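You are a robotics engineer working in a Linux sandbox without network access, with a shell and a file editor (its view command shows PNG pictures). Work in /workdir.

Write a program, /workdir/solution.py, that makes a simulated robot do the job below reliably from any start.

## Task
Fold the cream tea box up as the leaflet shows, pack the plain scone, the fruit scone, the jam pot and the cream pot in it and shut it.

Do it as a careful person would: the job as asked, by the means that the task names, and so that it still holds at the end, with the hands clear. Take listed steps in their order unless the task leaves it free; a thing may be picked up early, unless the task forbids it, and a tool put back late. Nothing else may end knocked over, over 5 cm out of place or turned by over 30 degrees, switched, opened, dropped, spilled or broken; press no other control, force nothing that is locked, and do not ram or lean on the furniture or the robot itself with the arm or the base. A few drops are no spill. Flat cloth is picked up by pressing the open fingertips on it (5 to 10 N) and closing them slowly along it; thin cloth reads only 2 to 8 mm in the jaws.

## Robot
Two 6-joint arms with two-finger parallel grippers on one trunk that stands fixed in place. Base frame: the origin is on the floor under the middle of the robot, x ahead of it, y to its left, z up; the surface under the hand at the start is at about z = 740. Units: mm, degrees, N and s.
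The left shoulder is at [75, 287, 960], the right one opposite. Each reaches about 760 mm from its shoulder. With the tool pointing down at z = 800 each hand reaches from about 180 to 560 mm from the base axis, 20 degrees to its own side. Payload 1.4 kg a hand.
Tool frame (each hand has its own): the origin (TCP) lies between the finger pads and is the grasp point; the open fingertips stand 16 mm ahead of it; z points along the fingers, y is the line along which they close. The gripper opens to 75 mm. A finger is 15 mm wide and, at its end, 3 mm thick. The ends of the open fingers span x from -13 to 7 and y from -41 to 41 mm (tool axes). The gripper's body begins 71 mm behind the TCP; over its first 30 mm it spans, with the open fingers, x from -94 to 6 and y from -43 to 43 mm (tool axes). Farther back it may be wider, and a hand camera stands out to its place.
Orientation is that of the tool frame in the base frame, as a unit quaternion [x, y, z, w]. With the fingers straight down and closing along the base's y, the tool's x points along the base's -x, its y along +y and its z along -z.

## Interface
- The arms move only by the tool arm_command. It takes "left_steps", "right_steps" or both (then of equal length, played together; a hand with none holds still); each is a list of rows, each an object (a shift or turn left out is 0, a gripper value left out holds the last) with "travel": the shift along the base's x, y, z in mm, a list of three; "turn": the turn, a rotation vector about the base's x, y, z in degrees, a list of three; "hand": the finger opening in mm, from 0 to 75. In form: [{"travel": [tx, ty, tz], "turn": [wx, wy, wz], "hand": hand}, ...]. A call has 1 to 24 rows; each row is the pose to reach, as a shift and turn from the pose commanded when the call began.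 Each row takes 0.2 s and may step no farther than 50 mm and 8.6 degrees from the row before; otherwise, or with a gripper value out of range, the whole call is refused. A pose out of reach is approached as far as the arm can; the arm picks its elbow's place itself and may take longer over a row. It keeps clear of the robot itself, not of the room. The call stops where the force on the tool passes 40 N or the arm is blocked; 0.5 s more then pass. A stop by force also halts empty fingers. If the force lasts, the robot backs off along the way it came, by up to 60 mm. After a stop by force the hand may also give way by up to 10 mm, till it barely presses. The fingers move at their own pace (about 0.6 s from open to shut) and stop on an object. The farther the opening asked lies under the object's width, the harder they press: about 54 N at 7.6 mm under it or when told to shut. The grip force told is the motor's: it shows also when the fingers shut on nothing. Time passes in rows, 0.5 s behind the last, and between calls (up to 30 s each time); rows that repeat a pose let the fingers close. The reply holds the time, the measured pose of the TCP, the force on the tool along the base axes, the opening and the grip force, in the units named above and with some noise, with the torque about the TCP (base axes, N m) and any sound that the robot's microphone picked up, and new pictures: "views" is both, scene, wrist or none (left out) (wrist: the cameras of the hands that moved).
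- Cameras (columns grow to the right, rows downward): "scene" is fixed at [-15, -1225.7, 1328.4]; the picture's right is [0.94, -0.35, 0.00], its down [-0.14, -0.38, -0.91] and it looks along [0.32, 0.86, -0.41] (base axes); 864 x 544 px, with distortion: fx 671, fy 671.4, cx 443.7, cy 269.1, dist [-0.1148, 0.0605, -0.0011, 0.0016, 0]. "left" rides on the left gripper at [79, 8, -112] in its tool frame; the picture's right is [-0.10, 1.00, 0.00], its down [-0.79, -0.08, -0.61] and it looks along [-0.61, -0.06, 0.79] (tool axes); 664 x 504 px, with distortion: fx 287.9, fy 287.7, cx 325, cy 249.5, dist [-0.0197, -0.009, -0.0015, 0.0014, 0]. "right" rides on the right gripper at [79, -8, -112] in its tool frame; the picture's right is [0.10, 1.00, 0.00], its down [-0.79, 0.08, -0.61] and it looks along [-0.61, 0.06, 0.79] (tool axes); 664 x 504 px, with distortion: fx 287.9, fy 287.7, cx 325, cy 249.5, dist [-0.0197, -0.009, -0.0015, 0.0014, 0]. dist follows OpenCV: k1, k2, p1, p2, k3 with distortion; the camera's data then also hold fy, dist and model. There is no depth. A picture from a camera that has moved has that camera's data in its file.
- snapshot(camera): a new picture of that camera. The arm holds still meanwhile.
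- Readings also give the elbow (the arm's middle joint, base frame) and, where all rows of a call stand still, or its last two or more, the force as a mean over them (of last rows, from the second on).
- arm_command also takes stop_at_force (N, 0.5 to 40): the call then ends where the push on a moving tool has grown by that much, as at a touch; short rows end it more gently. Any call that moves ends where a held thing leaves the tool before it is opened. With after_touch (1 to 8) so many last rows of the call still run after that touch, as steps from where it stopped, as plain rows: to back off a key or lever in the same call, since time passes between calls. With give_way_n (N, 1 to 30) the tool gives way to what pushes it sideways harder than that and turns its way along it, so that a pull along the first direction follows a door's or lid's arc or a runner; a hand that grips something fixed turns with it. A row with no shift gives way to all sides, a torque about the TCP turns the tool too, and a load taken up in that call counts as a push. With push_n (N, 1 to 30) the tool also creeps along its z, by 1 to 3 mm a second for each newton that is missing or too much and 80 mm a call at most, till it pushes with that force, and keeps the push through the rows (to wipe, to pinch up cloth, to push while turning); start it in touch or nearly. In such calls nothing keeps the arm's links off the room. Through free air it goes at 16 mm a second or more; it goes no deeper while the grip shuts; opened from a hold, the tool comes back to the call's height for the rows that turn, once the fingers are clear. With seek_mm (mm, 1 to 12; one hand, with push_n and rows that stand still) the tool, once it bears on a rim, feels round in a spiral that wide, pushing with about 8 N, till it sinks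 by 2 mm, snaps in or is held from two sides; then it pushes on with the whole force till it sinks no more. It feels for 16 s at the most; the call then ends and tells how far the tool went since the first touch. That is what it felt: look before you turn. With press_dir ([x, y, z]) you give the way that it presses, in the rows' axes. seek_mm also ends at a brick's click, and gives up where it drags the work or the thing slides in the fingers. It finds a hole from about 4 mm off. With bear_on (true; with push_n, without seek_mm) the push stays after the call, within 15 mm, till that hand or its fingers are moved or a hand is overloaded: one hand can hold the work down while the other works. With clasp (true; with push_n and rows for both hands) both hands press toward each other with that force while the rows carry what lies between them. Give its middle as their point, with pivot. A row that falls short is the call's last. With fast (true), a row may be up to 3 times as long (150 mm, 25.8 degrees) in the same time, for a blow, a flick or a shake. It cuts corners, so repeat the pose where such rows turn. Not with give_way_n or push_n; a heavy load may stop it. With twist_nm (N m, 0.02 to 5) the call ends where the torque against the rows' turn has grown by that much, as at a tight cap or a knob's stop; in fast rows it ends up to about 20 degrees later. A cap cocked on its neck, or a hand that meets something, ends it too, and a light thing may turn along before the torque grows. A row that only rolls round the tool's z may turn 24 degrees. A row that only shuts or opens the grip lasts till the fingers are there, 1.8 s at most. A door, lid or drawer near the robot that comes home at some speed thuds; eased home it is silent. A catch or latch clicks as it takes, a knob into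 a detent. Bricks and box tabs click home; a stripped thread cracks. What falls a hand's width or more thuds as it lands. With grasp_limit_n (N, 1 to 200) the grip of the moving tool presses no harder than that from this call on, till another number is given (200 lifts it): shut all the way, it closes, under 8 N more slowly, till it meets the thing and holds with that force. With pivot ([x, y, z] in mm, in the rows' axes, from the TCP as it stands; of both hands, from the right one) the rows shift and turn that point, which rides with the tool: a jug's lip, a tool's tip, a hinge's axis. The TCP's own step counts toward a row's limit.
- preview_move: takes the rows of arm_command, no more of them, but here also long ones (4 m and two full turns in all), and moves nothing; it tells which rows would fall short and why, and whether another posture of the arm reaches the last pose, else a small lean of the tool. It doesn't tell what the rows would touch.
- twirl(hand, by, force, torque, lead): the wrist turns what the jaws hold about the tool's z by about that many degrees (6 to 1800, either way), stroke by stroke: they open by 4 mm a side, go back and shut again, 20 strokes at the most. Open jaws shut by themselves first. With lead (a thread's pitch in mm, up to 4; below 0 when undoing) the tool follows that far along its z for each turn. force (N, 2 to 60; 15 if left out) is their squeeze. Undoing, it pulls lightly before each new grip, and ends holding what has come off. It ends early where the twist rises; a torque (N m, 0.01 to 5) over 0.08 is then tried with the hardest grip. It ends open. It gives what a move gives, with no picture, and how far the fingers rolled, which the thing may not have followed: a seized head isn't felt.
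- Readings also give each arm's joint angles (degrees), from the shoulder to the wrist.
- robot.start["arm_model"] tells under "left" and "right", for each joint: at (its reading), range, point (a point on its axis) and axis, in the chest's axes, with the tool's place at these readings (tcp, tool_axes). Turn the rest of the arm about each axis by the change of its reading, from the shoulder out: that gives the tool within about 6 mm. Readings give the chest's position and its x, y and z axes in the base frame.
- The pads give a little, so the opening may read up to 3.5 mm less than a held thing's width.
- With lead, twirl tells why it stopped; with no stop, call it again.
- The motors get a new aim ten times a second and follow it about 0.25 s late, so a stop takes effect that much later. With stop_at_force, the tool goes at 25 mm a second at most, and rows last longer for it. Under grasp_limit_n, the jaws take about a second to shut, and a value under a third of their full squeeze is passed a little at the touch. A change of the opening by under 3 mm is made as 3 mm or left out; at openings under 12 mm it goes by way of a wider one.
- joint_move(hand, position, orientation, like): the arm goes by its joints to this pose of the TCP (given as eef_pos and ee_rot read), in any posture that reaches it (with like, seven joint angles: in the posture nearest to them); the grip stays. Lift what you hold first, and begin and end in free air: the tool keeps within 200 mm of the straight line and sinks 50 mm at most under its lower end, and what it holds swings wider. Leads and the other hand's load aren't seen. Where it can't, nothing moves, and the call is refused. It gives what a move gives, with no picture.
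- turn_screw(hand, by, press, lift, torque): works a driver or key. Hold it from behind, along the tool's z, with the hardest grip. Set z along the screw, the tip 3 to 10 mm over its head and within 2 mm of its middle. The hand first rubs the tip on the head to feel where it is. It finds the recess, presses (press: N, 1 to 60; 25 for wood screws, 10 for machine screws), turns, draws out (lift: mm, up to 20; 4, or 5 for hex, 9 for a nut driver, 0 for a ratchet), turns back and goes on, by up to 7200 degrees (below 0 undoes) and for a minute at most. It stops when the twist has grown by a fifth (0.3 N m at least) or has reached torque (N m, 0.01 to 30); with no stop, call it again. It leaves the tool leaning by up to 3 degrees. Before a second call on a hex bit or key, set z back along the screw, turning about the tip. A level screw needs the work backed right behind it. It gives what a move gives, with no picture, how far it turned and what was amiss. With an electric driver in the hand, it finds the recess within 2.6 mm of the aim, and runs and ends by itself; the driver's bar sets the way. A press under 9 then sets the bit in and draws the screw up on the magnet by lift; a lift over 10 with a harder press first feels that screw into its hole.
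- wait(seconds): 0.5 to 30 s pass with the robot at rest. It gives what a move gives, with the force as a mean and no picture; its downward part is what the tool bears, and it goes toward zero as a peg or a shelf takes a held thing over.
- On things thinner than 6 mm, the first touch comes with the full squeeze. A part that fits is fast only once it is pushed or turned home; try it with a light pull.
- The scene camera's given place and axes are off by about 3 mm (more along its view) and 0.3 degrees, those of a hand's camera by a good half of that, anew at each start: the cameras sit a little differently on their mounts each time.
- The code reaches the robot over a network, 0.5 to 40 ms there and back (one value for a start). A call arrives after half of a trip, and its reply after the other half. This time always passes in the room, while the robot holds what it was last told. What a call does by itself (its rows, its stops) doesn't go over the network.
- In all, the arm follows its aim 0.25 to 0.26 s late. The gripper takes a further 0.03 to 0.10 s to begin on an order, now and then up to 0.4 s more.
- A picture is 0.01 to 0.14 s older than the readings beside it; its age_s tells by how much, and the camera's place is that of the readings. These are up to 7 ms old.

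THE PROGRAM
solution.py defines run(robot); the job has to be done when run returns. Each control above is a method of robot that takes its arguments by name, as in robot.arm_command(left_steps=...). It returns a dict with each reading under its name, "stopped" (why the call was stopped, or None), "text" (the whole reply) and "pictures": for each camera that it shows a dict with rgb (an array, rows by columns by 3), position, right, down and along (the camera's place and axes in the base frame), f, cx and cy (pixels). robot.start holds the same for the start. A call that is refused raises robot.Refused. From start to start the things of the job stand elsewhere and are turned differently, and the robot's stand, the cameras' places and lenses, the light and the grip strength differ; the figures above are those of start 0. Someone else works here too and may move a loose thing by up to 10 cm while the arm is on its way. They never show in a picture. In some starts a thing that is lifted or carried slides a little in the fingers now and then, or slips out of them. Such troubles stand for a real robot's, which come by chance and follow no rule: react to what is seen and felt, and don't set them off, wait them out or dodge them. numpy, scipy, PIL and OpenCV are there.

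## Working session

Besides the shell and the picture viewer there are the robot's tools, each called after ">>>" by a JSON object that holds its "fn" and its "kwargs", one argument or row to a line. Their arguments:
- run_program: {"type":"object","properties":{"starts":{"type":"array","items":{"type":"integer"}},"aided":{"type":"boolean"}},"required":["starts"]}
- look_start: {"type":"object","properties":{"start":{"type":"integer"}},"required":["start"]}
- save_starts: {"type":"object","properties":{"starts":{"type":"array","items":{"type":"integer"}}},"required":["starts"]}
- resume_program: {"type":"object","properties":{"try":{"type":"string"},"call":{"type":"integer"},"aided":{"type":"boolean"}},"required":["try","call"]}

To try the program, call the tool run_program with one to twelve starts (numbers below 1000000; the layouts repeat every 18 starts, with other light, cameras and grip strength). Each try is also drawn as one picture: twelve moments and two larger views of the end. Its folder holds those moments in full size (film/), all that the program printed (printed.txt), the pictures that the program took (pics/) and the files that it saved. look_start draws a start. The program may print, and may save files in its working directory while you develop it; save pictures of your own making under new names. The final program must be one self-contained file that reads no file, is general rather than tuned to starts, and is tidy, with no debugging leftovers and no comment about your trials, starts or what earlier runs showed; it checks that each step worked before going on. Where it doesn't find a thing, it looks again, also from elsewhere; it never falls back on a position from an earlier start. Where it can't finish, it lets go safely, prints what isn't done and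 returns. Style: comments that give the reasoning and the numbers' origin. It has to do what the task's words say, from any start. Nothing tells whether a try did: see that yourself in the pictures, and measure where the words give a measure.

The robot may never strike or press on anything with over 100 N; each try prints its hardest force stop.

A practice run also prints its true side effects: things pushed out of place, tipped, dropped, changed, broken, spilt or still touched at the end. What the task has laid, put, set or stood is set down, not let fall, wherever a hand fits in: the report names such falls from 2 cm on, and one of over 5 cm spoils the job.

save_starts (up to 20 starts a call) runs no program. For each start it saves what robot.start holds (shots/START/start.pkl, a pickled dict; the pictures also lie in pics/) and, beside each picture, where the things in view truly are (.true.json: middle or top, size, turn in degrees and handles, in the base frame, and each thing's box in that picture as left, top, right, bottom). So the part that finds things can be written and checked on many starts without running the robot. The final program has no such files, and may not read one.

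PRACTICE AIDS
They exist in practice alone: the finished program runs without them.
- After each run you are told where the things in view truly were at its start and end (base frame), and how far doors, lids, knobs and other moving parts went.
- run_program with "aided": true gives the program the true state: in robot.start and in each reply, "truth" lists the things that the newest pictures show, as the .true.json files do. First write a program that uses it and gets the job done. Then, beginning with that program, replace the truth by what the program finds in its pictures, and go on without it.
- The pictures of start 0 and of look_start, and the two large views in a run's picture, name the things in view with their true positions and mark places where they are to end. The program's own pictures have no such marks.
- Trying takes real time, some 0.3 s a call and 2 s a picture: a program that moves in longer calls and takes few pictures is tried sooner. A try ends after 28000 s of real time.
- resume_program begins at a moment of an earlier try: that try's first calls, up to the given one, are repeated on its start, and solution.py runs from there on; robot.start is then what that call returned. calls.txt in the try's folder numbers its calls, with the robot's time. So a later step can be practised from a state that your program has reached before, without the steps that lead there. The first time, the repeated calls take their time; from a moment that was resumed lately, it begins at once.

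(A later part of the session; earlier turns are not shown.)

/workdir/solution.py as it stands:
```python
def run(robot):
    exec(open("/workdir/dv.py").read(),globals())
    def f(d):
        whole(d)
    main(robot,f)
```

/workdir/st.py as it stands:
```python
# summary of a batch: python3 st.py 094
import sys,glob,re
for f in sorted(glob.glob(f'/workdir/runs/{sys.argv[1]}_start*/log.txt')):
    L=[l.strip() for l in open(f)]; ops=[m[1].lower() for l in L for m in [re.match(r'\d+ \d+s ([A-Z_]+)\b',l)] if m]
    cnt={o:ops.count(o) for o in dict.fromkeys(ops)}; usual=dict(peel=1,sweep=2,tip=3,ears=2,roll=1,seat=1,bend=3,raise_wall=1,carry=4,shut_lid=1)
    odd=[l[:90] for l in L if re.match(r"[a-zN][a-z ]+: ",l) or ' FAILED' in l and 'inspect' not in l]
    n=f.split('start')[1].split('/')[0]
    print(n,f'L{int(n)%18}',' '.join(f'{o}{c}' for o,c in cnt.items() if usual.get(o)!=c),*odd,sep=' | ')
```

>>> {"fn": "run_program", "kwargs": {
  "starts": [252,253,254,255,256,257,258,259,260],
  "aided": true
}}

```text
start 252: the program ran to its end; ended at 863 s after 507 calls; force stops 0; side effects: none; picture: runs/127_start252/film.png
truly, at the start (base frame, mm): cream tea box middle [443.0, 8.0, 741.0], turned 176.0 degrees; plain scone middle [447.0, 347.0, 760.0], turned 157.0 degrees; cream tea box inside top [442.0, 6.0, 743.0], turned 176.0 degrees; fruit scone middle [530.0, 312.0, 760.0], turned -163.0 degrees; jam pot middle [465.0, -460.0, 760.0], turned 110.0 degrees; cream pot middle [380.0, -490.0, 759.0], turned 110.0 degrees; cream tea box right front ear middle [344.0, 127.0, 741.0], turned to -0.0 degrees (shut 90.0, open 0.0); cream tea box right side middle [337.0, 15.0, 741.0], turned to 0.0 degrees (shut 90.0, open 0.0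); preserves tray middle [422.0, -475.0, 745.0], turned 110.0 degrees; cream tea box front wall middle [450.0, 118.0, 741.0], turned to -0.0 degrees (shut 90.0, open 0.0); cream tea box wall top middle [451.0, 143.0, 741.0], turned to 0.0 degrees (shut 90.0, open 0.0); cream tea box inner wall middle [453.0, 168.0, 741.0], turned to 0.0 degrees (shut 90.0, open 0.0); cream tea box right back ear middle [330.0, -95.0, 741.0], turned to 0.0 degrees (shut 90.0, open 0.0); cream tea box left front ear middle [555.0, 114.0, 741.0], turned to -0.0 degrees (shut 90.0, open 0.0); cream tea box back wall middle [436.0, -103.0, 741.0], turned to -0.0 degrees (shut 90.0, open 0.0); cream tea box lid flap middle [423.0, -309.0, 741.0], turned to 0.0 degrees (shut 90.0, open 0.0)
truly, at the end (base frame, mm): cream tea box inside top [385.0, 37.0, 743.0], turned 175.0 degrees; cream tea box lid middle [385.0, 32.0, 781.0], turned to 94.8 degrees (shut 90.0, open 0.0); cream tea box right lid wing middle [306.0, 41.0, 765.0], turned to 90.0 degrees (shut 90.0, open 0.0); cream tea box right side middle [301.0, 47.0, 763.0], turned to 89.6 degrees (shut 90.0, open 0.0); cream tea box wall top middle [393.0, 125.0, 785.0], turned to 89.0 degrees (shut 90.0, open 0.0); cream tea box right front ear middle [336.0, 130.0, 763.0], turned to 89.5 degrees (shut 90.0, open 0.0); cream tea box inner wall middle [392.0, 121.0, 763.0], turned to 90.0 degrees (shut 90.0, open 0.0); cream tea box lid flap middle [392.0, 117.0, 761.0], turned to 84.8 degrees (shut 90.0, open 0.0); cream tea box front wall middle [393.0, 128.0, 763.0], turned to 89.3 degrees (shut 90.0, open 0.0); cream tea box right back ear middle [318.0, -41.0, 763.0], turned to 89.4 degrees (shut 90.0, open 0.0); cream tea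 box back wall middle [377.0, -51.0, 763.0], turned to 87.4 degrees (shut 90.0, open 0.0); cream tea box left lid wing middle [464.0, 27.0, 765.0], turned to 90.8 degrees (shut 90.0, open 0.0); cream tea box left side middle [469.0, 32.0, 763.0], turned to 89.6 degrees (shut 90.0, open 0.0); scone tray middle [488.0, 329.0, 745.0], turned -113.0 degrees; preserves tray middle [422.0, -475.0, 745.0], turned 110.0 degrees; box leaflet middle [702.0, -88.0, 873.0], turned -92.0 degrees
truly, parts that move: cream tea box right front ear turns from 90 (shut) to 0 (open) degrees: -0 at the start, -29.6 to 138.8 on the way, 89.5 at the end; cream tea box right side turns from 90 (shut) to 0 (open) degrees: 0 at the start, -0.1 to 146.9 on the way, 89.6 at the end; cream tea box front wall turns from 90 (shut) to 0 (open) degrees: -0 at the start, -0.1 to 90.6 on the way, 89.3 at the end; cream tea box wall top turns from 90 (shut) to 0 (open) degrees: 0 at the start, -0.4 to 97.7 on the way, 89 at the end; cream tea box inner wall turns from 90 (shut) to 0 (open) degrees: 0 at the start, 0 to 109.7 on the way, 90 at the end; cream tea box right back ear turns from 90 (shut) to 0 (open) degrees: 0 at the start, -29.5 to 149.2 on the way, 89.4 at the end; cream tea box left front ear turns from 90 (shut) to 0 (open) degrees: -0 at the start, -27.9 to 145.4 on the way, 89.5 at the end; cream tea box back wall turns from 90 (shut) to 0 (open) degrees: -0 at the start, -0.3 to 90.8 on the way, 87.4 at the end
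done

start 253: the program ran to its end; ended at 826 s after 460 calls; force stops 0; side effects: none; picture: runs/127_start253/film.png
truly, at the start (base frame, mm): cream tea box middle [393.0, 63.0, 741.0], turned 176.0 degrees; plain scone middle [462.0, 432.0, 760.0], turned 13.0 degrees; cream tea box inside top [393.0, 61.0, 743.0], turned 176.0 degrees; fruit scone middle [374.0, 412.0, 760.0], turned 53.0 degrees; jam pot middle [516.0, -421.0, 760.0], turned 15.0 degrees; cream pot middle [492.0, -335.0, 759.0], turned 15.0 degrees; cream tea box right front ear middle [296.0, 183.0, 741.0], turned to -0.0 degrees (shut 90.0, open 0.0); cream tea box right back ear middle [280.0, -39.0, 741.0], turned to 0.0 degrees (shut 90.0, open 0.0); cream tea box right lid wing middle [281.0, -148.0, 741.0], turned to 0.0 degrees (shut 90.0, open 0.0); cream tea box wall top middle [403.0, 198.0, 741.0], turned to 0.0 degrees (shut 90.0, open 0.0); cream tea box front wall middle [401.0, 174.0, 741.0], turned to -0.0 degrees (shut 90.0, open 0.0); cream tea box inner wall middle [405.0, 223.0, 741.0], turned to 0.0 degrees (shut 90.0, open 0.0); cream tea box back wall middle [385.0, -47.0, 741.0], turned to -0.0 degrees (shut 90.0, open 0.0); cream tea box lid middle [377.0, -153.0, 741.0], turned to 0.0 degrees (shut 90.0, open 0.0); cream tea box right side middle [288.0, 71.0, 741.0], turned to 0.0 degrees (shut 90.0, open 0.0); cream tea box lid flap middle [370.0, -253.0, 741.0], turned to 0.0 degrees (shut 90.0, open 0.0)
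truly, at the end (base frame, mm): cream tea box inside top [375.0, 44.0, 743.0], turned 176.0 degrees; cream tea box wall top middle [382.0, 131.0, 785.0], turned to 88.4 degrees (shut 90.0, open 0.0); cream tea box right side middle [291.0, 52.0, 763.0], turned to 89.6 degrees (shut 90.0, open 0.0); cream tea box right lid wing middle [296.0, 47.0, 765.0], turned to 90.0 degrees (shut 90.0, open 0.0); cream tea box lid middle [375.0, 38.0, 781.0], turned to 95.0 degrees (shut 90.0, open 0.0); cream tea box inner wall middle [381.0, 127.0, 764.0], turned to 90.7 degrees (shut 90.0, open 0.0); cream tea box front wall middle [382.0, 135.0, 763.0], turned to 89.3 degrees (shut 90.0, open 0.0); cream tea box lid flap middle [381.0, 123.0, 761.0], turned to 84.6 degrees (shut 90.0, open 0.0); cream tea box right back ear middle [309.0, -36.0, 763.0], turned to 89.3 degrees (shut 90.0, open 0.0); cream tea box back wall middle [369.0, -44.0, 763.0], turned to 87.2 degrees (shut 90.0, open 0.0); cream tea box left side middle [459.0, 39.0, 763.0], turned to 89.6 degrees (shut 90.0, open 0.0); preserves tray middle [504.0, -378.0, 745.0], turned 15.0 degrees; scone tray middle [418.0, 422.0, 745.0], turned 103.0 degrees
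truly, parts that move: cream tea box right front ear turns from 90 (shut) to 0 (open) degrees: -0 at the start, -25 to 139.5 on the way, 89.5 at the end; cream tea box right back ear turns from 90 (shut) to 0 (open) degrees: 0 at the start, -25 to 148.5 on the way, 89.3 at the end; cream tea box right lid wing turns from 90 (shut) to 0 (open) degrees: 0 at the start, 0 to 151.3 on the way, 90 at the end; cream tea box wall top turns from 90 (shut) to 0 (open) degrees: 0 at the start, 0 to 97.5 on the way, 88.4 at the end; cream tea box front wall turns from 90 (shut) to 0 (open) degrees: -0 at the start, -0.1 to 90 on the way, 89.3 at the end; cream tea box inner wall turns from 90 (shut) to 0 (open) degrees: 0 at the start, 0 to 109.3 on the way, 90.7 at the end; cream tea box back wall turns from 90 (shut) to 0 (open) degrees: -0 at the start, -0.1 to 90.8 on the way, 87.2 at the end; cream tea box lid turns from 90 (shut) to 0 (open) degrees: 0 at the start, -1.5 to 95 on the way, 95 at the end
done

start 254: the program ran to its end; ended at 899 s after 528 calls; force stops 0; side effects: none; picture: runs/127_start254/film.png
truly, at the start (base frame, mm): cream tea box middle [457.0, 111.0, 741.0], turned 142.0 degrees; plain scone middle [541.0, 491.0, 760.0], turned 151.0 degrees; cream tea box inside top [456.0, 109.0, 743.0], turned 142.0 degrees; fruit scone middle [619.0, 447.0, 760.0], turned -169.0 degrees; jam pot middle [561.0, -283.0, 760.0], turned 177.0 degrees; cream pot middle [556.0, -373.0, 759.0], turned 177.0 degrees; cream tea box right side middle [374.0, 175.0, 741.0], turned to 0.0 degrees (shut 90.0, open 0.0); cream tea box right front ear middle [443.0, 265.0, 741.0], turned to 0.0 degrees (shut 90.0, open 0.0); cream tea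 box right back ear middle [307.0, 88.0, 741.0], turned to 0.0 degrees (shut 90.0, open 0.0); cream tea box front wall middle [525.0, 199.0, 741.0], turned to -0.0 degrees (shut 90.0, open 0.0); cream tea box back wall middle [390.0, 23.0, 741.0], turned to -0.0 degrees (shut 90.0, open 0.0); cream tea box wall top middle [540.0, 218.0, 741.0], turned to -0.0 degrees (shut 90.0, open 0.0); cream tea box inner wall middle [555.0, 238.0, 741.0], turned to 0.0 degrees (shut 90.0, open 0.0); cream tea box right lid wing middle [247.0, -4.0, 741.0], turned to 0.0 degrees (shut 90.0, open 0.0); cream tea box left side middle [541.0, 46.0, 741.0], turned to 0.0 degrees (shut 90.0, open 0.0); cream tea box lid middle [325.0, -60.0, 741.0], turned to -0.0 degrees (shut 90.0, open 0.0)
truly, at the end (base frame, mm): cream tea box inside top [390.0, 45.0, 743.0], turned 175.0 degrees; cream tea box lid middle [389.0, 39.0, 781.0], turned to 95.0 degrees (shut 90.0, open 0.0); cream tea box right lid wing middle [310.0, 49.0, 765.0], turned to 89.7 degrees (shut 90.0, open 0.0); cream tea box right side middle [306.0, 54.0, 763.0], turned to 89.6 degrees (shut 90.0, open 0.0); cream tea box wall top middle [397.0, 132.0, 785.0], turned to 88.3 degrees (shut 90.0, open 0.0); cream tea box inner wall middle [397.0, 128.0, 764.0], turned to 90.7 degrees (shut 90.0, open 0.0); cream tea box lid flap middle [396.0, 124.0, 761.0], turned to 84.5 degrees (shut 90.0, open 0.0); cream tea box front wall middle [397.0, 135.0, 763.0], turned to 89.3 degrees (shut 90.0, open 0.0); cream tea box right back ear middle [323.0, -34.0, 763.0], turned to 89.4 degrees (shut 90.0, open 0.0); cream tea box back wall middle [382.0, -43.0, 763.0], turned to 87.2 degrees (shut 90.0, open 0.0); cream tea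 box left lid wing middle [468.0, 35.0, 765.0], turned to 90.6 degrees (shut 90.0, open 0.0); cream tea box left side middle [474.0, 39.0, 763.0], turned to 89.6 degrees (shut 90.0, open 0.0); preserves tray middle [559.0, -330.0, 745.0], turned 177.0 degrees; box leaflet middle [770.0, 120.0, 873.0], turned -99.0 degrees
truly, parts that move: cream tea box right side turns from 90 (shut) to 0 (open) degrees: 0 at the start, -0.4 to 146.8 on the way, 89.6 at the end; cream tea box right front ear turns from 90 (shut) to 0 (open) degrees: 0 at the start, -29 to 142.4 on the way, 89.5 at the end; cream tea box right back ear turns from 90 (shut) to 0 (open) degrees: 0 at the start, -29 to 148 on the way, 89.4 at the end; cream tea box front wall turns from 90 (shut) to 0 (open) degrees: -0 at the start, -0.1 to 90.1 on the way, 89.3 at the end; cream tea box back wall turns from 90 (shut) to 0 (open) degrees: -0 at the start, -1.7 to 90.7 on the way, 87.2 at the end; cream tea box wall top turns from 90 (shut) to 0 (open) degrees: -0 at the start, -0 to 97.5 on the way, 88.3 at the end; cream tea box inner wall turns from 90 (shut) to 0 (open) degrees: 0 at the start, 0 to 109.6 on the way, 90.7 at the end; cream tea box right lid wing turns from 90 (shut) to 0 (open) degrees: 0 at the start, 0 to 151 on the way, 89.7 at the end
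done

start 255: the program ran to its end; ended at 845 s after 470 calls; force stops 0; side effects: none; picture: runs/127_start255/film.png
truly, at the start (base frame, mm): cream tea box middle [344.0, 128.0, 741.0], turned 178.0 degrees; plain scone middle [429.0, 401.0, 760.0], turned -161.0 degrees; cream tea box inside top [344.0, 126.0, 743.0], turned 178.0 degrees; fruit scone middle [514.0, 430.0, 760.0], turned -121.0 degrees; jam pot middle [391.0, -420.0, 760.0], turned -23.0 degrees; cream pot middle [426.0, -337.0, 759.0], turned -23.0 degrees; cream tea box front wall middle [349.0, 239.0, 741.0], turned to -0.0 degrees (shut 90.0, open 0.0); cream tea box wall top middle [350.0, 264.0, 741.0], turned to 0.0 degrees (shut 90.0, open 0.0); cream tea box inner wall middle [351.0, 288.0, 741.0], turned to 0.0 degrees (shut 90.0, open 0.0); cream tea box right front ear middle [243.0, 245.0, 741.0], turned to -0.0 degrees (shut 90.0, open 0.0); preserves tray middle [408.0, -378.0, 745.0], turned -23.0 degrees; cream tea box right side middle [238.0, 133.0, 741.0], turned to 0.0 degrees (shut 90.0, open 0.0); cream tea box left front ear middle [454.0, 237.0, 741.0], turned to -0.0 degrees (shut 90.0, open 0.0); cream tea box left side middle [450.0, 124.0, 741.0], turned to 0.0 degrees (shut 90.0, open 0.0); cream tea box back wall middle [339.0, 17.0, 741.0], turned to -0.0 degrees (shut 90.0, open 0.0); cream tea box right back ear middle [234.0, 22.0, 741.0], turned to 0.0 degrees (shut 90.0, open 0.0)
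truly, at the end (base frame, mm): cream tea box inside top [386.0, 49.0, 743.0], turned 175.0 degrees; cream tea box wall top middle [394.0, 136.0, 785.0], turned to 88.8 degrees (shut 90.0, open 0.0); cream tea box right side middle [303.0, 58.0, 763.0], turned to 89.7 degrees (shut 90.0, open 0.0); cream tea box right lid wing middle [307.0, 52.0, 765.0], turned to 89.8 degrees (shut 90.0, open 0.0); cream tea box lid middle [386.0, 43.0, 781.0], turned to 95.0 degrees (shut 90.0, open 0.0); cream tea box inner wall middle [394.0, 132.0, 763.0], turned to 90.3 degrees (shut 90.0, open 0.0); cream tea box front wall middle [394.0, 139.0, 763.0], turned to 89.3 degrees (shut 90.0, open 0.0); cream tea box lid flap middle [393.0, 128.0, 761.0], turned to 84.5 degrees (shut 90.0, open 0.0); cream tea box right back ear middle [320.0, -30.0, 763.0], turned to 89.3 degrees (shut 90.0, open 0.0); cream tea box back wall middle [379.0, -40.0, 763.0], turned to 87.2 degrees (shut 90.0, open 0.0); cream tea box left side middle [470.0, 43.0, 763.0], turned to 89.6 degrees (shut 90.0, open 0.0); preserves tray middle [408.0, -378.0, 745.0], turned -23.0 degrees; box leaflet middle [664.0, 45.0, 873.0], turned -85.0 degrees; scone tray middle [472.0, 416.0, 745.0], turned -71.0 degrees
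truly, parts that move: cream tea box front wall turns from 90 (shut) to 0 (open) degrees: -0 at the start, -0.1 to 90 on the way, 89.3 at the end; cream tea box wall top turns from 90 (shut) to 0 (open) degrees: 0 at the start, 0 to 97.7 on the way, 88.8 at the end; cream tea box inner wall turns from 90 (shut) to 0 (open) degrees: 0 at the start, 0 to 109.3 on the way, 90.3 at the end; cream tea box right front ear turns from 90 (shut) to 0 (open) degrees: -0 at the start, -27.4 to 141.4 on the way, 89.5 at the end; cream tea box right side turns from 90 (shut) to 0 (open) degrees: 0 at the start, 0 to 145.8 on the way, 89.7 at the end; cream tea box left front ear turns from 90 (shut) to 0 (open) degrees: -0 at the start, -28.9 to 146.2 on the way, 89.5 at the end; cream tea box left side turns from 90 (shut) to 0 (open) degrees: 0 at the start, 0 to 146.8 on the way, 89.6 at the end; cream tea box back wall turns from 90 (shut) to 0 (open) degrees: -0 at the start, -0.1 to 90.8 on the way, 87.2 at the end
done

start 256: the program ran to its end; ended at 853 s after 497 calls; force stops 0; side effects: none; picture: runs/127_start256/film.png
truly, at the start (base frame, mm): cream tea box middle [501.0, -10.0, 741.0], turned 169.0 degrees; plain scone middle [432.0, 343.0, 760.0], turned 156.0 degrees; cream tea box inside top [501.0, -12.0, 743.0], turned 169.0 degrees; fruit scone middle [514.0, 307.0, 760.0], turned -164.0 degrees; jam pot middle [502.0, -493.0, 760.0], turned -45.0 degrees; cream pot middle [565.0, -429.0, 759.0], turned -45.0 degrees; cream tea box right side middle [398.0, 9.0, 741.0], turned to 0.0 degrees (shut 90.0, open 0.0); cream tea box right front ear middle [419.0, 120.0, 741.0], turned to -0.0 degrees (shut 90.0, open 0.0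); cream tea box right lid wing middle [366.0, -208.0, 741.0], turned to 0.0 degrees (shut 90.0, open 0.0); cream tea box right back ear middle [377.0, -99.0, 741.0], turned to 0.0 degrees (shut 90.0, open 0.0); cream tea box lid middle [461.0, -223.0, 741.0], turned to 0.0 degrees (shut 90.0, open 0.0); cream tea box front wall middle [522.0, 98.0, 741.0], turned to -0.0 degrees (shut 90.0, open 0.0); cream tea box lid flap middle [442.0, -322.0, 741.0], turned to 0.0 degrees (shut 90.0, open 0.0); cream tea box wall top middle [527.0, 123.0, 741.0], turned to 0.0 degrees (shut 90.0, open 0.0); cream tea box back wall middle [481.0, -119.0, 741.0], turned to -0.0 degrees (shut 90.0, open 0.0); cream tea box inner wall middle [531.0, 147.0, 741.0], turned to 0.0 degrees (shut 90.0, open 0.0)
truly, at the end (base frame, mm): cream tea box inside top [382.0, 46.0, 743.0], turned 174.0 degrees; cream tea box lid middle [381.0, 41.0, 781.0], turned to 95.0 degrees (shut 90.0, open 0.0); cream tea box right lid wing middle [302.0, 51.0, 765.0], turned to 89.7 degrees (shut 90.0, open 0.0); cream tea box right side middle [298.0, 56.0, 763.0], turned to 89.6 degrees (shut 90.0, open 0.0); cream tea box wall top middle [390.0, 134.0, 785.0], turned to 89.0 degrees (shut 90.0, open 0.0); cream tea box right front ear middle [333.0, 139.0, 763.0], turned to 89.5 degrees (shut 90.0, open 0.0); cream tea box inner wall middle [390.0, 130.0, 763.0], turned to 90.0 degrees (shut 90.0, open 0.0); cream tea box lid flap middle [389.0, 125.0, 761.0], turned to 84.5 degrees (shut 90.0, open 0.0); cream tea box front wall middle [391.0, 137.0, 763.0], turned to 89.3 degrees (shut 90.0, open 0.0); cream tea box right back ear middle [314.0, -32.0, 763.0], turned to 89.4 degrees (shut 90.0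, open 0.0); cream tea box back wall middle [373.0, -42.0, 763.0], turned to 87.2 degrees (shut 90.0, open 0.0); cream tea box left lid wing middle [460.0, 36.0, 765.0], turned to 90.5 degrees (shut 90.0, open 0.0); cream tea box left side middle [466.0, 40.0, 763.0], turned to 89.6 degrees (shut 90.0, open 0.0); scone tray middle [473.0, 325.0, 745.0], turned -114.0 degrees; preserves tray middle [533.0, -461.0, 745.0], turned -45.0 degrees; box leaflet middle [774.0, 7.0, 873.0], turned -103.0 degrees
truly, parts that move: cream tea box right side turns from 90 (shut) to 0 (open) degrees: 0 at the start, -1.7 to 146.5 on the way, 89.6 at the end; cream tea box right front ear turns from 90 (shut) to 0 (open) degrees: -0 at the start, -27.9 to 140.5 on the way, 89.5 at the end; cream tea box right lid wing turns from 90 (shut) to 0 (open) degrees: 0 at the start, 0 to 150.9 on the way, 89.7 at the end; cream tea box right back ear turns from 90 (shut) to 0 (open) degrees: 0 at the start, -27.9 to 149.7 on the way, 89.4 at the end; cream tea box lid turns from 90 (shut) to 0 (open) degrees: 0 at the start, -1.2 to 95 on the way, 95 at the end; cream tea box front wall turns from 90 (shut) to 0 (open) degrees: -0 at the start, -0.1 to 90.1 on the way, 89.3 at the end; cream tea box lid flap turns from 90 (shut) to 0 (open) degrees: 0 at the start, -3.6 to 122.8 on the way, 84.5 at the end; cream tea box wall top turns from 90 (shut) to 0 (open) degrees: 0 at the start, -0.3 to 97.6 on the way, 89 at the end
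done

start 257: the program ran to its end; ended at 962 s after 562 calls; force stops 0; side effects: none; picture: runs/127_start257/film.png
truly, at the start (base frame, mm): cream tea box middle [485.0, -126.0, 741.0], turned -176.0 degrees; plain scone middle [474.0, 262.0, 760.0], turned 147.0 degrees; cream tea box inside top [485.0, -128.0, 743.0], turned -176.0 degrees; fruit scone middle [550.0, 213.0, 760.0], turned -173.0 degrees; jam pot middle [330.0, -477.0, 760.0], turned -113.0 degrees; cream pot middle [413.0, -512.0, 759.0], turned -113.0 degrees; cream tea box right back ear middle [387.0, -242.0, 741.0], turned to 0.0 degrees (shut 90.0, open 0.0); cream tea box right side middle [379.0, -133.0, 741.0], turned to 0.0 degrees (shut 90.0, open 0.0); cream tea box right lid wing middle [403.0, -351.0, 741.0], turned to 0.0 degrees (shut 90.0, open 0.0); cream tea box back wall middle [492.0, -237.0, 741.0], turned to -0.0 degrees (shut 90.0, open 0.0); cream tea box right front ear middle [372.0, -20.0, 741.0], turned to -0.0 degrees (shut 90.0, open 0.0); cream tea box lid middle [498.0, -342.0, 741.0], turned to 0.0 degrees (shut 90.0, open 0.0); cream tea box front wall middle [478.0, -15.0, 741.0], turned to -0.0 degrees (shut 90.0, open 0.0); scone tray middle [512.0, 237.0, 745.0], turned -123.0 degrees; cream tea box left back ear middle [597.0, -229.0, 741.0], turned to 0.0 degrees (shut 90.0, open 0.0); cream tea box wall top middle [476.0, 9.0, 741.0], turned to -0.0 degrees (shut 90.0, open 0.0)
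truly, at the end (base frame, mm): cream tea box inside top [384.0, 46.0, 743.0], turned 174.0 degrees; cream tea box lid middle [384.0, 41.0, 781.0], turned to 94.6 degrees (shut 90.0, open 0.0); cream tea box right lid wing middle [305.0, 51.0, 765.0], turned to 90.2 degrees (shut 90.0, open 0.0); cream tea box right side middle [301.0, 56.0, 763.0], turned to 89.5 degrees (shut 90.0, open 0.0); cream tea box wall top middle [394.0, 133.0, 785.0], turned to 88.9 degrees (shut 90.0, open 0.0); cream tea box right front ear middle [337.0, 139.0, 763.0], turned to 89.5 degrees (shut 90.0, open 0.0); cream tea box inner wall middle [393.0, 129.0, 763.0], turned to 90.2 degrees (shut 90.0, open 0.0); cream tea box lid flap middle [393.0, 125.0, 761.0], turned to 85.0 degrees (shut 90.0, open 0.0); cream tea box front wall middle [394.0, 136.0, 763.0], turned to 89.3 degrees (shut 90.0, open 0.0); cream tea box right back ear middle [316.0, -32.0, 763.0], turned to 89.4 degrees (shut 90.0, open 0.0); cream tea box back wall middle [375.0, -42.0, 763.0], turned to 87.6 degrees (shut 90.0, open 0.0); cream tea box left lid wing middle [463.0, 35.0, 765.0], turned to 90.7 degrees (shut 90.0, open 0.0); cream tea box left side middle [468.0, 39.0, 763.0], turned to 89.7 degrees (shut 90.0, open 0.0); scone tray middle [512.0, 237.0, 745.0], turned -123.0 degrees; preserves tray middle [372.0, -494.0, 745.0], turned -113.0 degrees; box leaflet middle [705.0, -105.0, 873.0], turned -86.0 degrees
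truly, parts that move: cream tea box right back ear turns from 90 (shut) to 0 (open) degrees: 0 at the start, -31.7 to 149.3 on the way, 89.4 at the end; cream tea box right side turns from 90 (shut) to 0 (open) degrees: 0 at the start, -0.1 to 147.4 on the way, 89.5 at the end; cream tea box right lid wing turns from 90 (shut) to 0 (open) degrees: 0 at the start, 0 to 151.6 on the way, 90.2 at the end; cream tea box back wall turns from 90 (shut) to 0 (open) degrees: -0 at the start, -1.6 to 90.8 on the way, 87.6 at the end; cream tea box right front ear turns from 90 (shut) to 0 (open) degrees: -0 at the start, -31.8 to 140.9 on the way, 89.5 at the end; cream tea box lid turns from 90 (shut) to 0 (open) degrees: 0 at the start, -3.3 to 94.6 on the way, 94.6 at the end; cream tea box front wall turns from 90 (shut) to 0 (open) degrees: -0 at the start, -0.1 to 90.3 on the way, 89.3 at the end; cream tea box left back ear turns from 90 (shut) to 0 (open) degrees: 0 at the start, -29.5 to 159.3 on the way, 92.4 at the end
done

start 258: the program ran to its end; ended at 834 s after 479 calls; force stops 0; side effects: none; picture: runs/127_start258/film.png
truly, at the start (base frame, mm): cream tea box middle [392.0, 103.0, 741.0], turned 156.0 degrees; plain scone middle [343.0, 360.0, 760.0], turned -109.0 degrees; cream tea box inside top [391.0, 101.0, 743.0], turned 156.0 degrees; fruit scone middle [372.0, 445.0, 760.0], turned -69.0 degrees; jam pot middle [427.0, -396.0, 760.0], turned -71.0 degrees; cream pot middle [512.0, -366.0, 759.0], turned -71.0 degrees; cream tea box right front ear middle [340.0, 248.0, 741.0], turned to -0.0 degrees (shut 90.0, open 0.0); cream tea box right side middle [295.0, 145.0, 741.0], turned to 0.0 degrees (shut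 90.0, open 0.0); cream tea box front wall middle [436.0, 204.0, 741.0], turned to -0.0 degrees (shut 90.0, open 0.0); cream tea box wall top middle [446.0, 227.0, 741.0], turned to -0.0 degrees (shut 90.0, open 0.0); cream tea box inner wall middle [456.0, 249.0, 741.0], turned to 0.0 degrees (shut 90.0, open 0.0); cream tea box right back ear middle [251.0, 44.0, 741.0], turned to 0.0 degrees (shut 90.0, open 0.0); scone tray middle [357.0, 402.0, 745.0], turned -19.0 degrees; preserves tray middle [469.0, -381.0, 745.0], turned -71.0 degrees; cream tea box left front ear middle [534.0, 164.0, 741.0], turned to -0.0 degrees (shut 90.0, open 0.0); cream tea box back wall middle [348.0, 1.0, 741.0], turned to -0.0 degrees (shut 90.0, open 0.0)
truly, at the end (base frame, mm): cream tea box inside top [387.0, 44.0, 743.0], turned 175.0 degrees; cream tea box lid middle [386.0, 39.0, 781.0], turned to 95.0 degrees (shut 90.0, open 0.0); cream tea box right lid wing middle [307.0, 48.0, 765.0], turned to 90.3 degrees (shut 90.0, open 0.0); cream tea box right side middle [303.0, 53.0, 763.0], turned to 89.7 degrees (shut 90.0, open 0.0); cream tea box wall top middle [395.0, 132.0, 785.0], turned to 88.4 degrees (shut 90.0, open 0.0); cream tea box inner wall middle [394.0, 128.0, 764.0], turned to 90.7 degrees (shut 90.0, open 0.0); cream tea box lid flap middle [394.0, 123.0, 761.0], turned to 84.6 degrees (shut 90.0, open 0.0); cream tea box front wall middle [395.0, 135.0, 763.0], turned to 89.3 degrees (shut 90.0, open 0.0); cream tea box right back ear middle [320.0, -35.0, 763.0], turned to 89.3 degrees (shut 90.0, open 0.0); cream tea box back wall middle [379.0, -44.0, 763.0], turned to 87.2 degrees (shut 90.0, open 0.0); cream tea box left lid wing middle [466.0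, 34.0, 765.0], turned to 89.9 degrees (shut 90.0, open 0.0); cream tea box left side middle [471.0, 38.0, 763.0], turned to 89.6 degrees (shut 90.0, open 0.0); preserves tray middle [469.0, -381.0, 745.0], turned -71.0 degrees; scone tray middle [357.0, 402.0, 745.0], turned -19.0 degrees; box leaflet middle [724.0, 130.0, 873.0], turned -91.0 degrees
truly, parts that move: cream tea box right front ear turns from 90 (shut) to 0 (open) degrees: -0 at the start, -28.4 to 141.9 on the way, 89.5 at the end; cream tea box right side turns from 90 (shut) to 0 (open) degrees: 0 at the start, 0 to 146.7 on the way, 89.7 at the end; cream tea box front wall turns from 90 (shut) to 0 (open) degrees: -0 at the start, -0.1 to 90 on the way, 89.3 at the end; cream tea box wall top turns from 90 (shut) to 0 (open) degrees: -0 at the start, -0 to 97.6 on the way, 88.4 at the end; cream tea box inner wall turns from 90 (shut) to 0 (open) degrees: 0 at the start, 0 to 109.1 on the way, 90.7 at the end; cream tea box right back ear turns from 90 (shut) to 0 (open) degrees: 0 at the start, -28.4 to 147.5 on the way, 89.3 at the end; cream tea box left front ear turns from 90 (shut) to 0 (open) degrees: -0 at the start, -28 to 143.4 on the way, 89.5 at the end; cream tea box back wall turns from 90 (shut) to 0 (open) degrees: -0 at the start, -0.3 to 90.8 on the way, 87.2 at the end
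done

start 259: the program ran to its end; ended at 1064 s after 651 calls; force stops 0; side effects: none; picture: runs/127_start259/film.png
truly, at the start (base frame, mm): cream tea box middle [340.0, 103.0, 741.0], turned 167.0 degrees; plain scone middle [405.0, 417.0, 760.0], turned -111.0 degrees; cream tea box inside top [340.0, 102.0, 743.0], turned 167.0 degrees; fruit scone middle [437.0, 501.0, 760.0], turned -71.0 degrees; jam pot middle [389.0, -357.0, 760.0], turned -66.0 degrees; cream pot middle [472.0, -321.0, 759.0], turned -66.0 degrees; cream tea box lid middle [290.0, -107.0, 741.0], turned to 0.0 degrees (shut 90.0, open 0.0); cream tea box left lid wing middle [383.0, -132.0, 741.0], turned to 0.0 degrees (shut 90.0, open 0.0); cream tea box back wall middle [314.0, -5.0, 741.0], turned to -0.0 degrees (shut 90.0, open 0.0); cream tea box lid flap middle [266.0, -205.0, 741.0], turned to 0.0 degrees (shut 90.0, open 0.0); cream tea box left back ear middle [417.0, -28.0, 741.0], turned to 0.0 degrees (shut 90.0, open 0.0); cream tea box right lid wing middle [196.0, -88.0, 741.0], turned to 0.0 degrees (shut 90.0, open 0.0); cream tea box front wall middle [366.0, 211.0, 741.0], turned to -0.0 degrees (shut 90.0, open 0.0); cream tea box wall top middle [372.0, 235.0, 741.0], turned to 0.0 degrees (shut 90.0, open 0.0); cream tea box inner wall middle [378.0, 259.0, 741.0], turned to 0.0 degrees (shut 90.0, open 0.0); cream tea box right front ear middle [264.0, 238.0, 741.0], turned to -0.0 degrees (shut 90.0, open 0.0)
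truly, at the end (base frame, mm): cream tea box inside top [388.0, 46.0, 743.0], turned 177.0 degrees; cream tea box wall top middle [393.0, 134.0, 785.0], turned to 88.6 degrees (shut 90.0, open 0.0); cream tea box right side middle [304.0, 53.0, 763.0], turned to 89.6 degrees (shut 90.0, open 0.0); cream tea box right lid wing middle [308.0, 48.0, 765.0], turned to 89.5 degrees (shut 90.0, open 0.0); cream tea box lid middle [388.0, 41.0, 781.0], turned to 95.0 degrees (shut 90.0, open 0.0); cream tea box inner wall middle [393.0, 130.0, 764.0], turned to 90.5 degrees (shut 90.0, open 0.0); cream tea box front wall middle [393.0, 137.0, 763.0], turned to 89.3 degrees (shut 90.0, open 0.0); cream tea box lid flap middle [393.0, 126.0, 761.0], turned to 84.5 degrees (shut 90.0, open 0.0); cream tea box right back ear middle [324.0, -34.0, 763.0], turned to 89.3 degrees (shut 90.0, open 0.0); cream tea box back wall middle [383.0, -42.0, 763.0], turned to 87.2 degrees (shut 90.0, open 0.0); cream tea box left side middle [472.0, 43.0, 763.0], turned to 89.6 degrees (shut 90.0, open 0.0); preserves tray middle [430.0, -339.0, 745.0], turned -66.0 degrees; box leaflet middle [620.0, 98.0, 873.0], turned -95.0 degrees; scone tray middle [421.0, 459.0, 745.0], turned -21.0 degrees
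truly, parts that move: cream tea box lid turns from 90 (shut) to 0 (open) degrees: 0 at the start, -1.2 to 95 on the way, 95 at the end; cream tea box left lid wing turns from 90 (shut) to 0 (open) degrees: 0 at the start, 0 to 151.6 on the way, 89.8 at the end; cream tea box back wall turns from 90 (shut) to 0 (open) degrees: -0 at the start, -1.6 to 90.8 on the way, 87.2 at the end; cream tea box lid flap turns from 90 (shut) to 0 (open) degrees: 0 at the start, -3.9 to 125.2 on the way, 84.5 at the end; cream tea box left back ear turns from 90 (shut) to 0 (open) degrees: 0 at the start, -27.9 to 162.2 on the way, 89.4 at the end; cream tea box right lid wing turns from 90 (shut) to 0 (open) degrees: 0 at the start, 0 to 150.8 on the way, 89.5 at the end; cream tea box front wall turns from 90 (shut) to 0 (open) degrees: -0 at the start, -0.1 to 90.1 on the way, 89.3 at the end; cream tea box wall top turns from 90 (shut) to 0 (open) degrees: 0 at the start, 0 to 97.5 on the way, 88.6 at the end
done

start 260: the program ran to its end; ended at 867 s after 503 calls; force stops 0; side effects: none; picture: runs/127_start260/film.png
truly, at the start (base frame, mm): cream tea box middle [409.0, -40.0, 741.0], turned 176.0 degrees; plain scone middle [533.0, 341.0, 760.0], turned 171.0 degrees; cream tea box inside top [409.0, -42.0, 743.0], turned 176.0 degrees; fruit scone middle [622.0, 327.0, 760.0], turned -149.0 degrees; jam pot middle [615.0, -461.0, 760.0], turned 111.0 degrees; cream pot middle [531.0, -493.0, 759.0], turned 111.0 degrees; cream tea box right lid wing middle [299.0, -253.0, 741.0], turned to 0.0 degrees (shut 90.0, open 0.0); cream tea box lid middle [395.0, -256.0, 741.0], turned to -0.0 degrees (shut 90.0, open 0.0); cream tea box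 right back ear middle [297.0, -143.0, 741.0], turned to 0.0 degrees (shut 90.0, open 0.0); cream tea box back wall middle [402.0, -151.0, 741.0], turned to -0.0 degrees (shut 90.0, open 0.0); cream tea box lid flap middle [389.0, -357.0, 741.0], turned to 0.0 degrees (shut 90.0, open 0.0); cream tea box left lid wing middle [491.0, -265.0, 741.0], turned to 0.0 degrees (shut 90.0, open 0.0); cream tea box left back ear middle [507.0, -157.0, 741.0], turned to 0.0 degrees (shut 90.0, open 0.0); cream tea box right side middle [304.0, -34.0, 741.0], turned to -0.0 degrees (shut 90.0, open 0.0); cream tea box left side middle [515.0, -47.0, 741.0], turned to 0.0 degrees (shut 90.0, open 0.0); cream tea box front wall middle [417.0, 70.0, 741.0], turned to -0.0 degrees (shut 90.0, open 0.0)
truly, at the end (base frame, mm): cream tea box inside top [389.0, 35.0, 743.0], turned 176.0 degrees; cream tea box lid middle [388.0, 29.0, 781.0], turned to 95.0 degrees (shut 90.0, open 0.0); cream tea box right lid wing middle [309.0, 37.0, 765.0], turned to 90.1 degrees (shut 90.0, open 0.0); cream tea box right side middle [305.0, 43.0, 763.0], turned to 89.6 degrees (shut 90.0, open 0.0); cream tea box wall top middle [395.0, 122.0, 785.0], turned to 88.3 degrees (shut 90.0, open 0.0); cream tea box inner wall middle [395.0, 118.0, 764.0], turned to 90.7 degrees (shut 90.0, open 0.0); cream tea box lid flap middle [395.0, 114.0, 761.0], turned to 84.5 degrees (shut 90.0, open 0.0); cream tea box front wall middle [396.0, 126.0, 763.0], turned to 89.3 degrees (shut 90.0, open 0.0); cream tea box right back ear middle [323.0, -45.0, 763.0], turned to 89.3 degrees (shut 90.0, open 0.0); cream tea box back wall middle [382.0, -53.0, 763.0], turned to 87.2 degrees (shut 90.0, open 0.0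); cream tea box left lid wing middle [468.0, 26.0, 765.0], turned to 90.3 degrees (shut 90.0, open 0.0); cream tea box left side middle [473.0, 30.0, 763.0], turned to 89.6 degrees (shut 90.0, open 0.0); scone tray middle [578.0, 334.0, 745.0], turned -99.0 degrees; preserves tray middle [573.0, -477.0, 745.0], turned 111.0 degrees; box leaflet middle [764.0, -14.0, 873.0], turned -88.0 degrees
truly, parts that move: cream tea box right lid wing turns from 90 (shut) to 0 (open) degrees: 0 at the start, 0 to 151.6 on the way, 90.1 at the end; cream tea box lid turns from 90 (shut) to 0 (open) degrees: -0 at the start, -1.2 to 95.1 on the way, 95 at the end; cream tea box right back ear turns from 90 (shut) to 0 (open) degrees: 0 at the start, -28.2 to 146.7 on the way, 89.3 at the end; cream tea box back wall turns from 90 (shut) to 0 (open) degrees: -0 at the start, -0.2 to 90.9 on the way, 87.2 at the end; cream tea box lid flap turns from 90 (shut) to 0 (open) degrees: 0 at the start, -2.1 to 124 on the way, 84.5 at the end; cream tea box left lid wing turns from 90 (shut) to 0 (open) degrees: 0 at the start, 0 to 152 on the way, 90.3 at the end; cream tea box left back ear turns from 90 (shut) to 0 (open) degrees: 0 at the start, -27.9 to 158.3 on the way, 89.3 at the end; cream tea box right side turns from 90 (shut) to 0 (open) degrees: -0 at the start, -2.1 to 146.7 on the way, 89.6 at the end
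done
```

```bash
cd /workdir && python3 st.py 127 && wc -l src/*.py && diff -r src src_126 && echo same; cat stub.sh; ls
```

```text
252 | L0 | slide2 nudge1 seat2 haul1
253 | L1 | haul1 nudge1
254 | L2 | slide2 haul3 nudge1
255 | L3 | slide1 nudge1 haul1
256 | L4 | slide1 haul3 nudge1
257 | L5 | slide1 nudge1 haul2 | pack the cream pot: no way for the arms | pack the cream pot: no way for the arms | pack the cream pot: no way for the arms | pack the cream pot: no way for the arms | pack the cream pot: no way for the arms | pack the cream pot: no way for the arms | pack the food: could not pack the cream pot | pack the cream pot: no way for the arms | pack the cream pot: no way for the arms | pack the cream pot: no way for the arms | pack the cream pot: no way for the arms | pack the cream pot: no way for the arms | pack the cream pot: no way for the arms | pack the food: could not pack the cream pot | pack the food: could not pack the food
258 | L6 | slide1 haul2 nudge1
259 | L7 | slide6 haul3 nudge1 | pack the cream pot: no way for the arms | pack the cream pot: no way for the arms | pack the cream pot: no way for the arms | pack the cream pot: no way for the arms | pack the cream pot: no way for the arms | pack the cream pot: no way for the arms | pack the food: could not pack the cream pot | pack the cream pot: no way for the arms | pack the cream pot: no way for the arms | pack the cream pot: no way for the arms | pack the cream pot: no way for the arms | pack the cream pot: no way for the arms | pack the cream pot: no way for the arms | pack the food: could not pack the cream pot | pack the food: could not pack the food
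260 | L8 | slide1 haul3 nudge1
   341 src/a_core.py
   490 src/b_sight.py
   604 src/c_fold.py
   199 src/d_pack.py
   231 src/e_job.py
  1865 total
same
#!/bin/bash
# ./stub.sh "body of f(d)" [state]
printf 'def run(robot):\n    exec(open("/workdir/dv.py").read(),globals())\n    def f(d):\n        %s\n    main(robot,f%s)\n' "$1" "${2:+,'$2'}" > /workdir/solution.py
__pycache__
coll.py
dev.py
dev2.py
dv.py
ed.py
ev.py
fc.py
fe.py
feas.py
kin.py
lays.py
lg.py
mock.py
ops.py
oracle.py
pics
rm.py
runs
safe1.py
safe2.py
sc.sh
sheet.py
shots
sl.py
sl2.py
solution.py
src
src_094
src_102
src_107
src_117
src_118
src_124
src_126
st.py
start0
stub.sh
t1.py
t2.py
tl.sh
tray.py
tw.py
vd.py
vis.py
x1.py
x2.py
```

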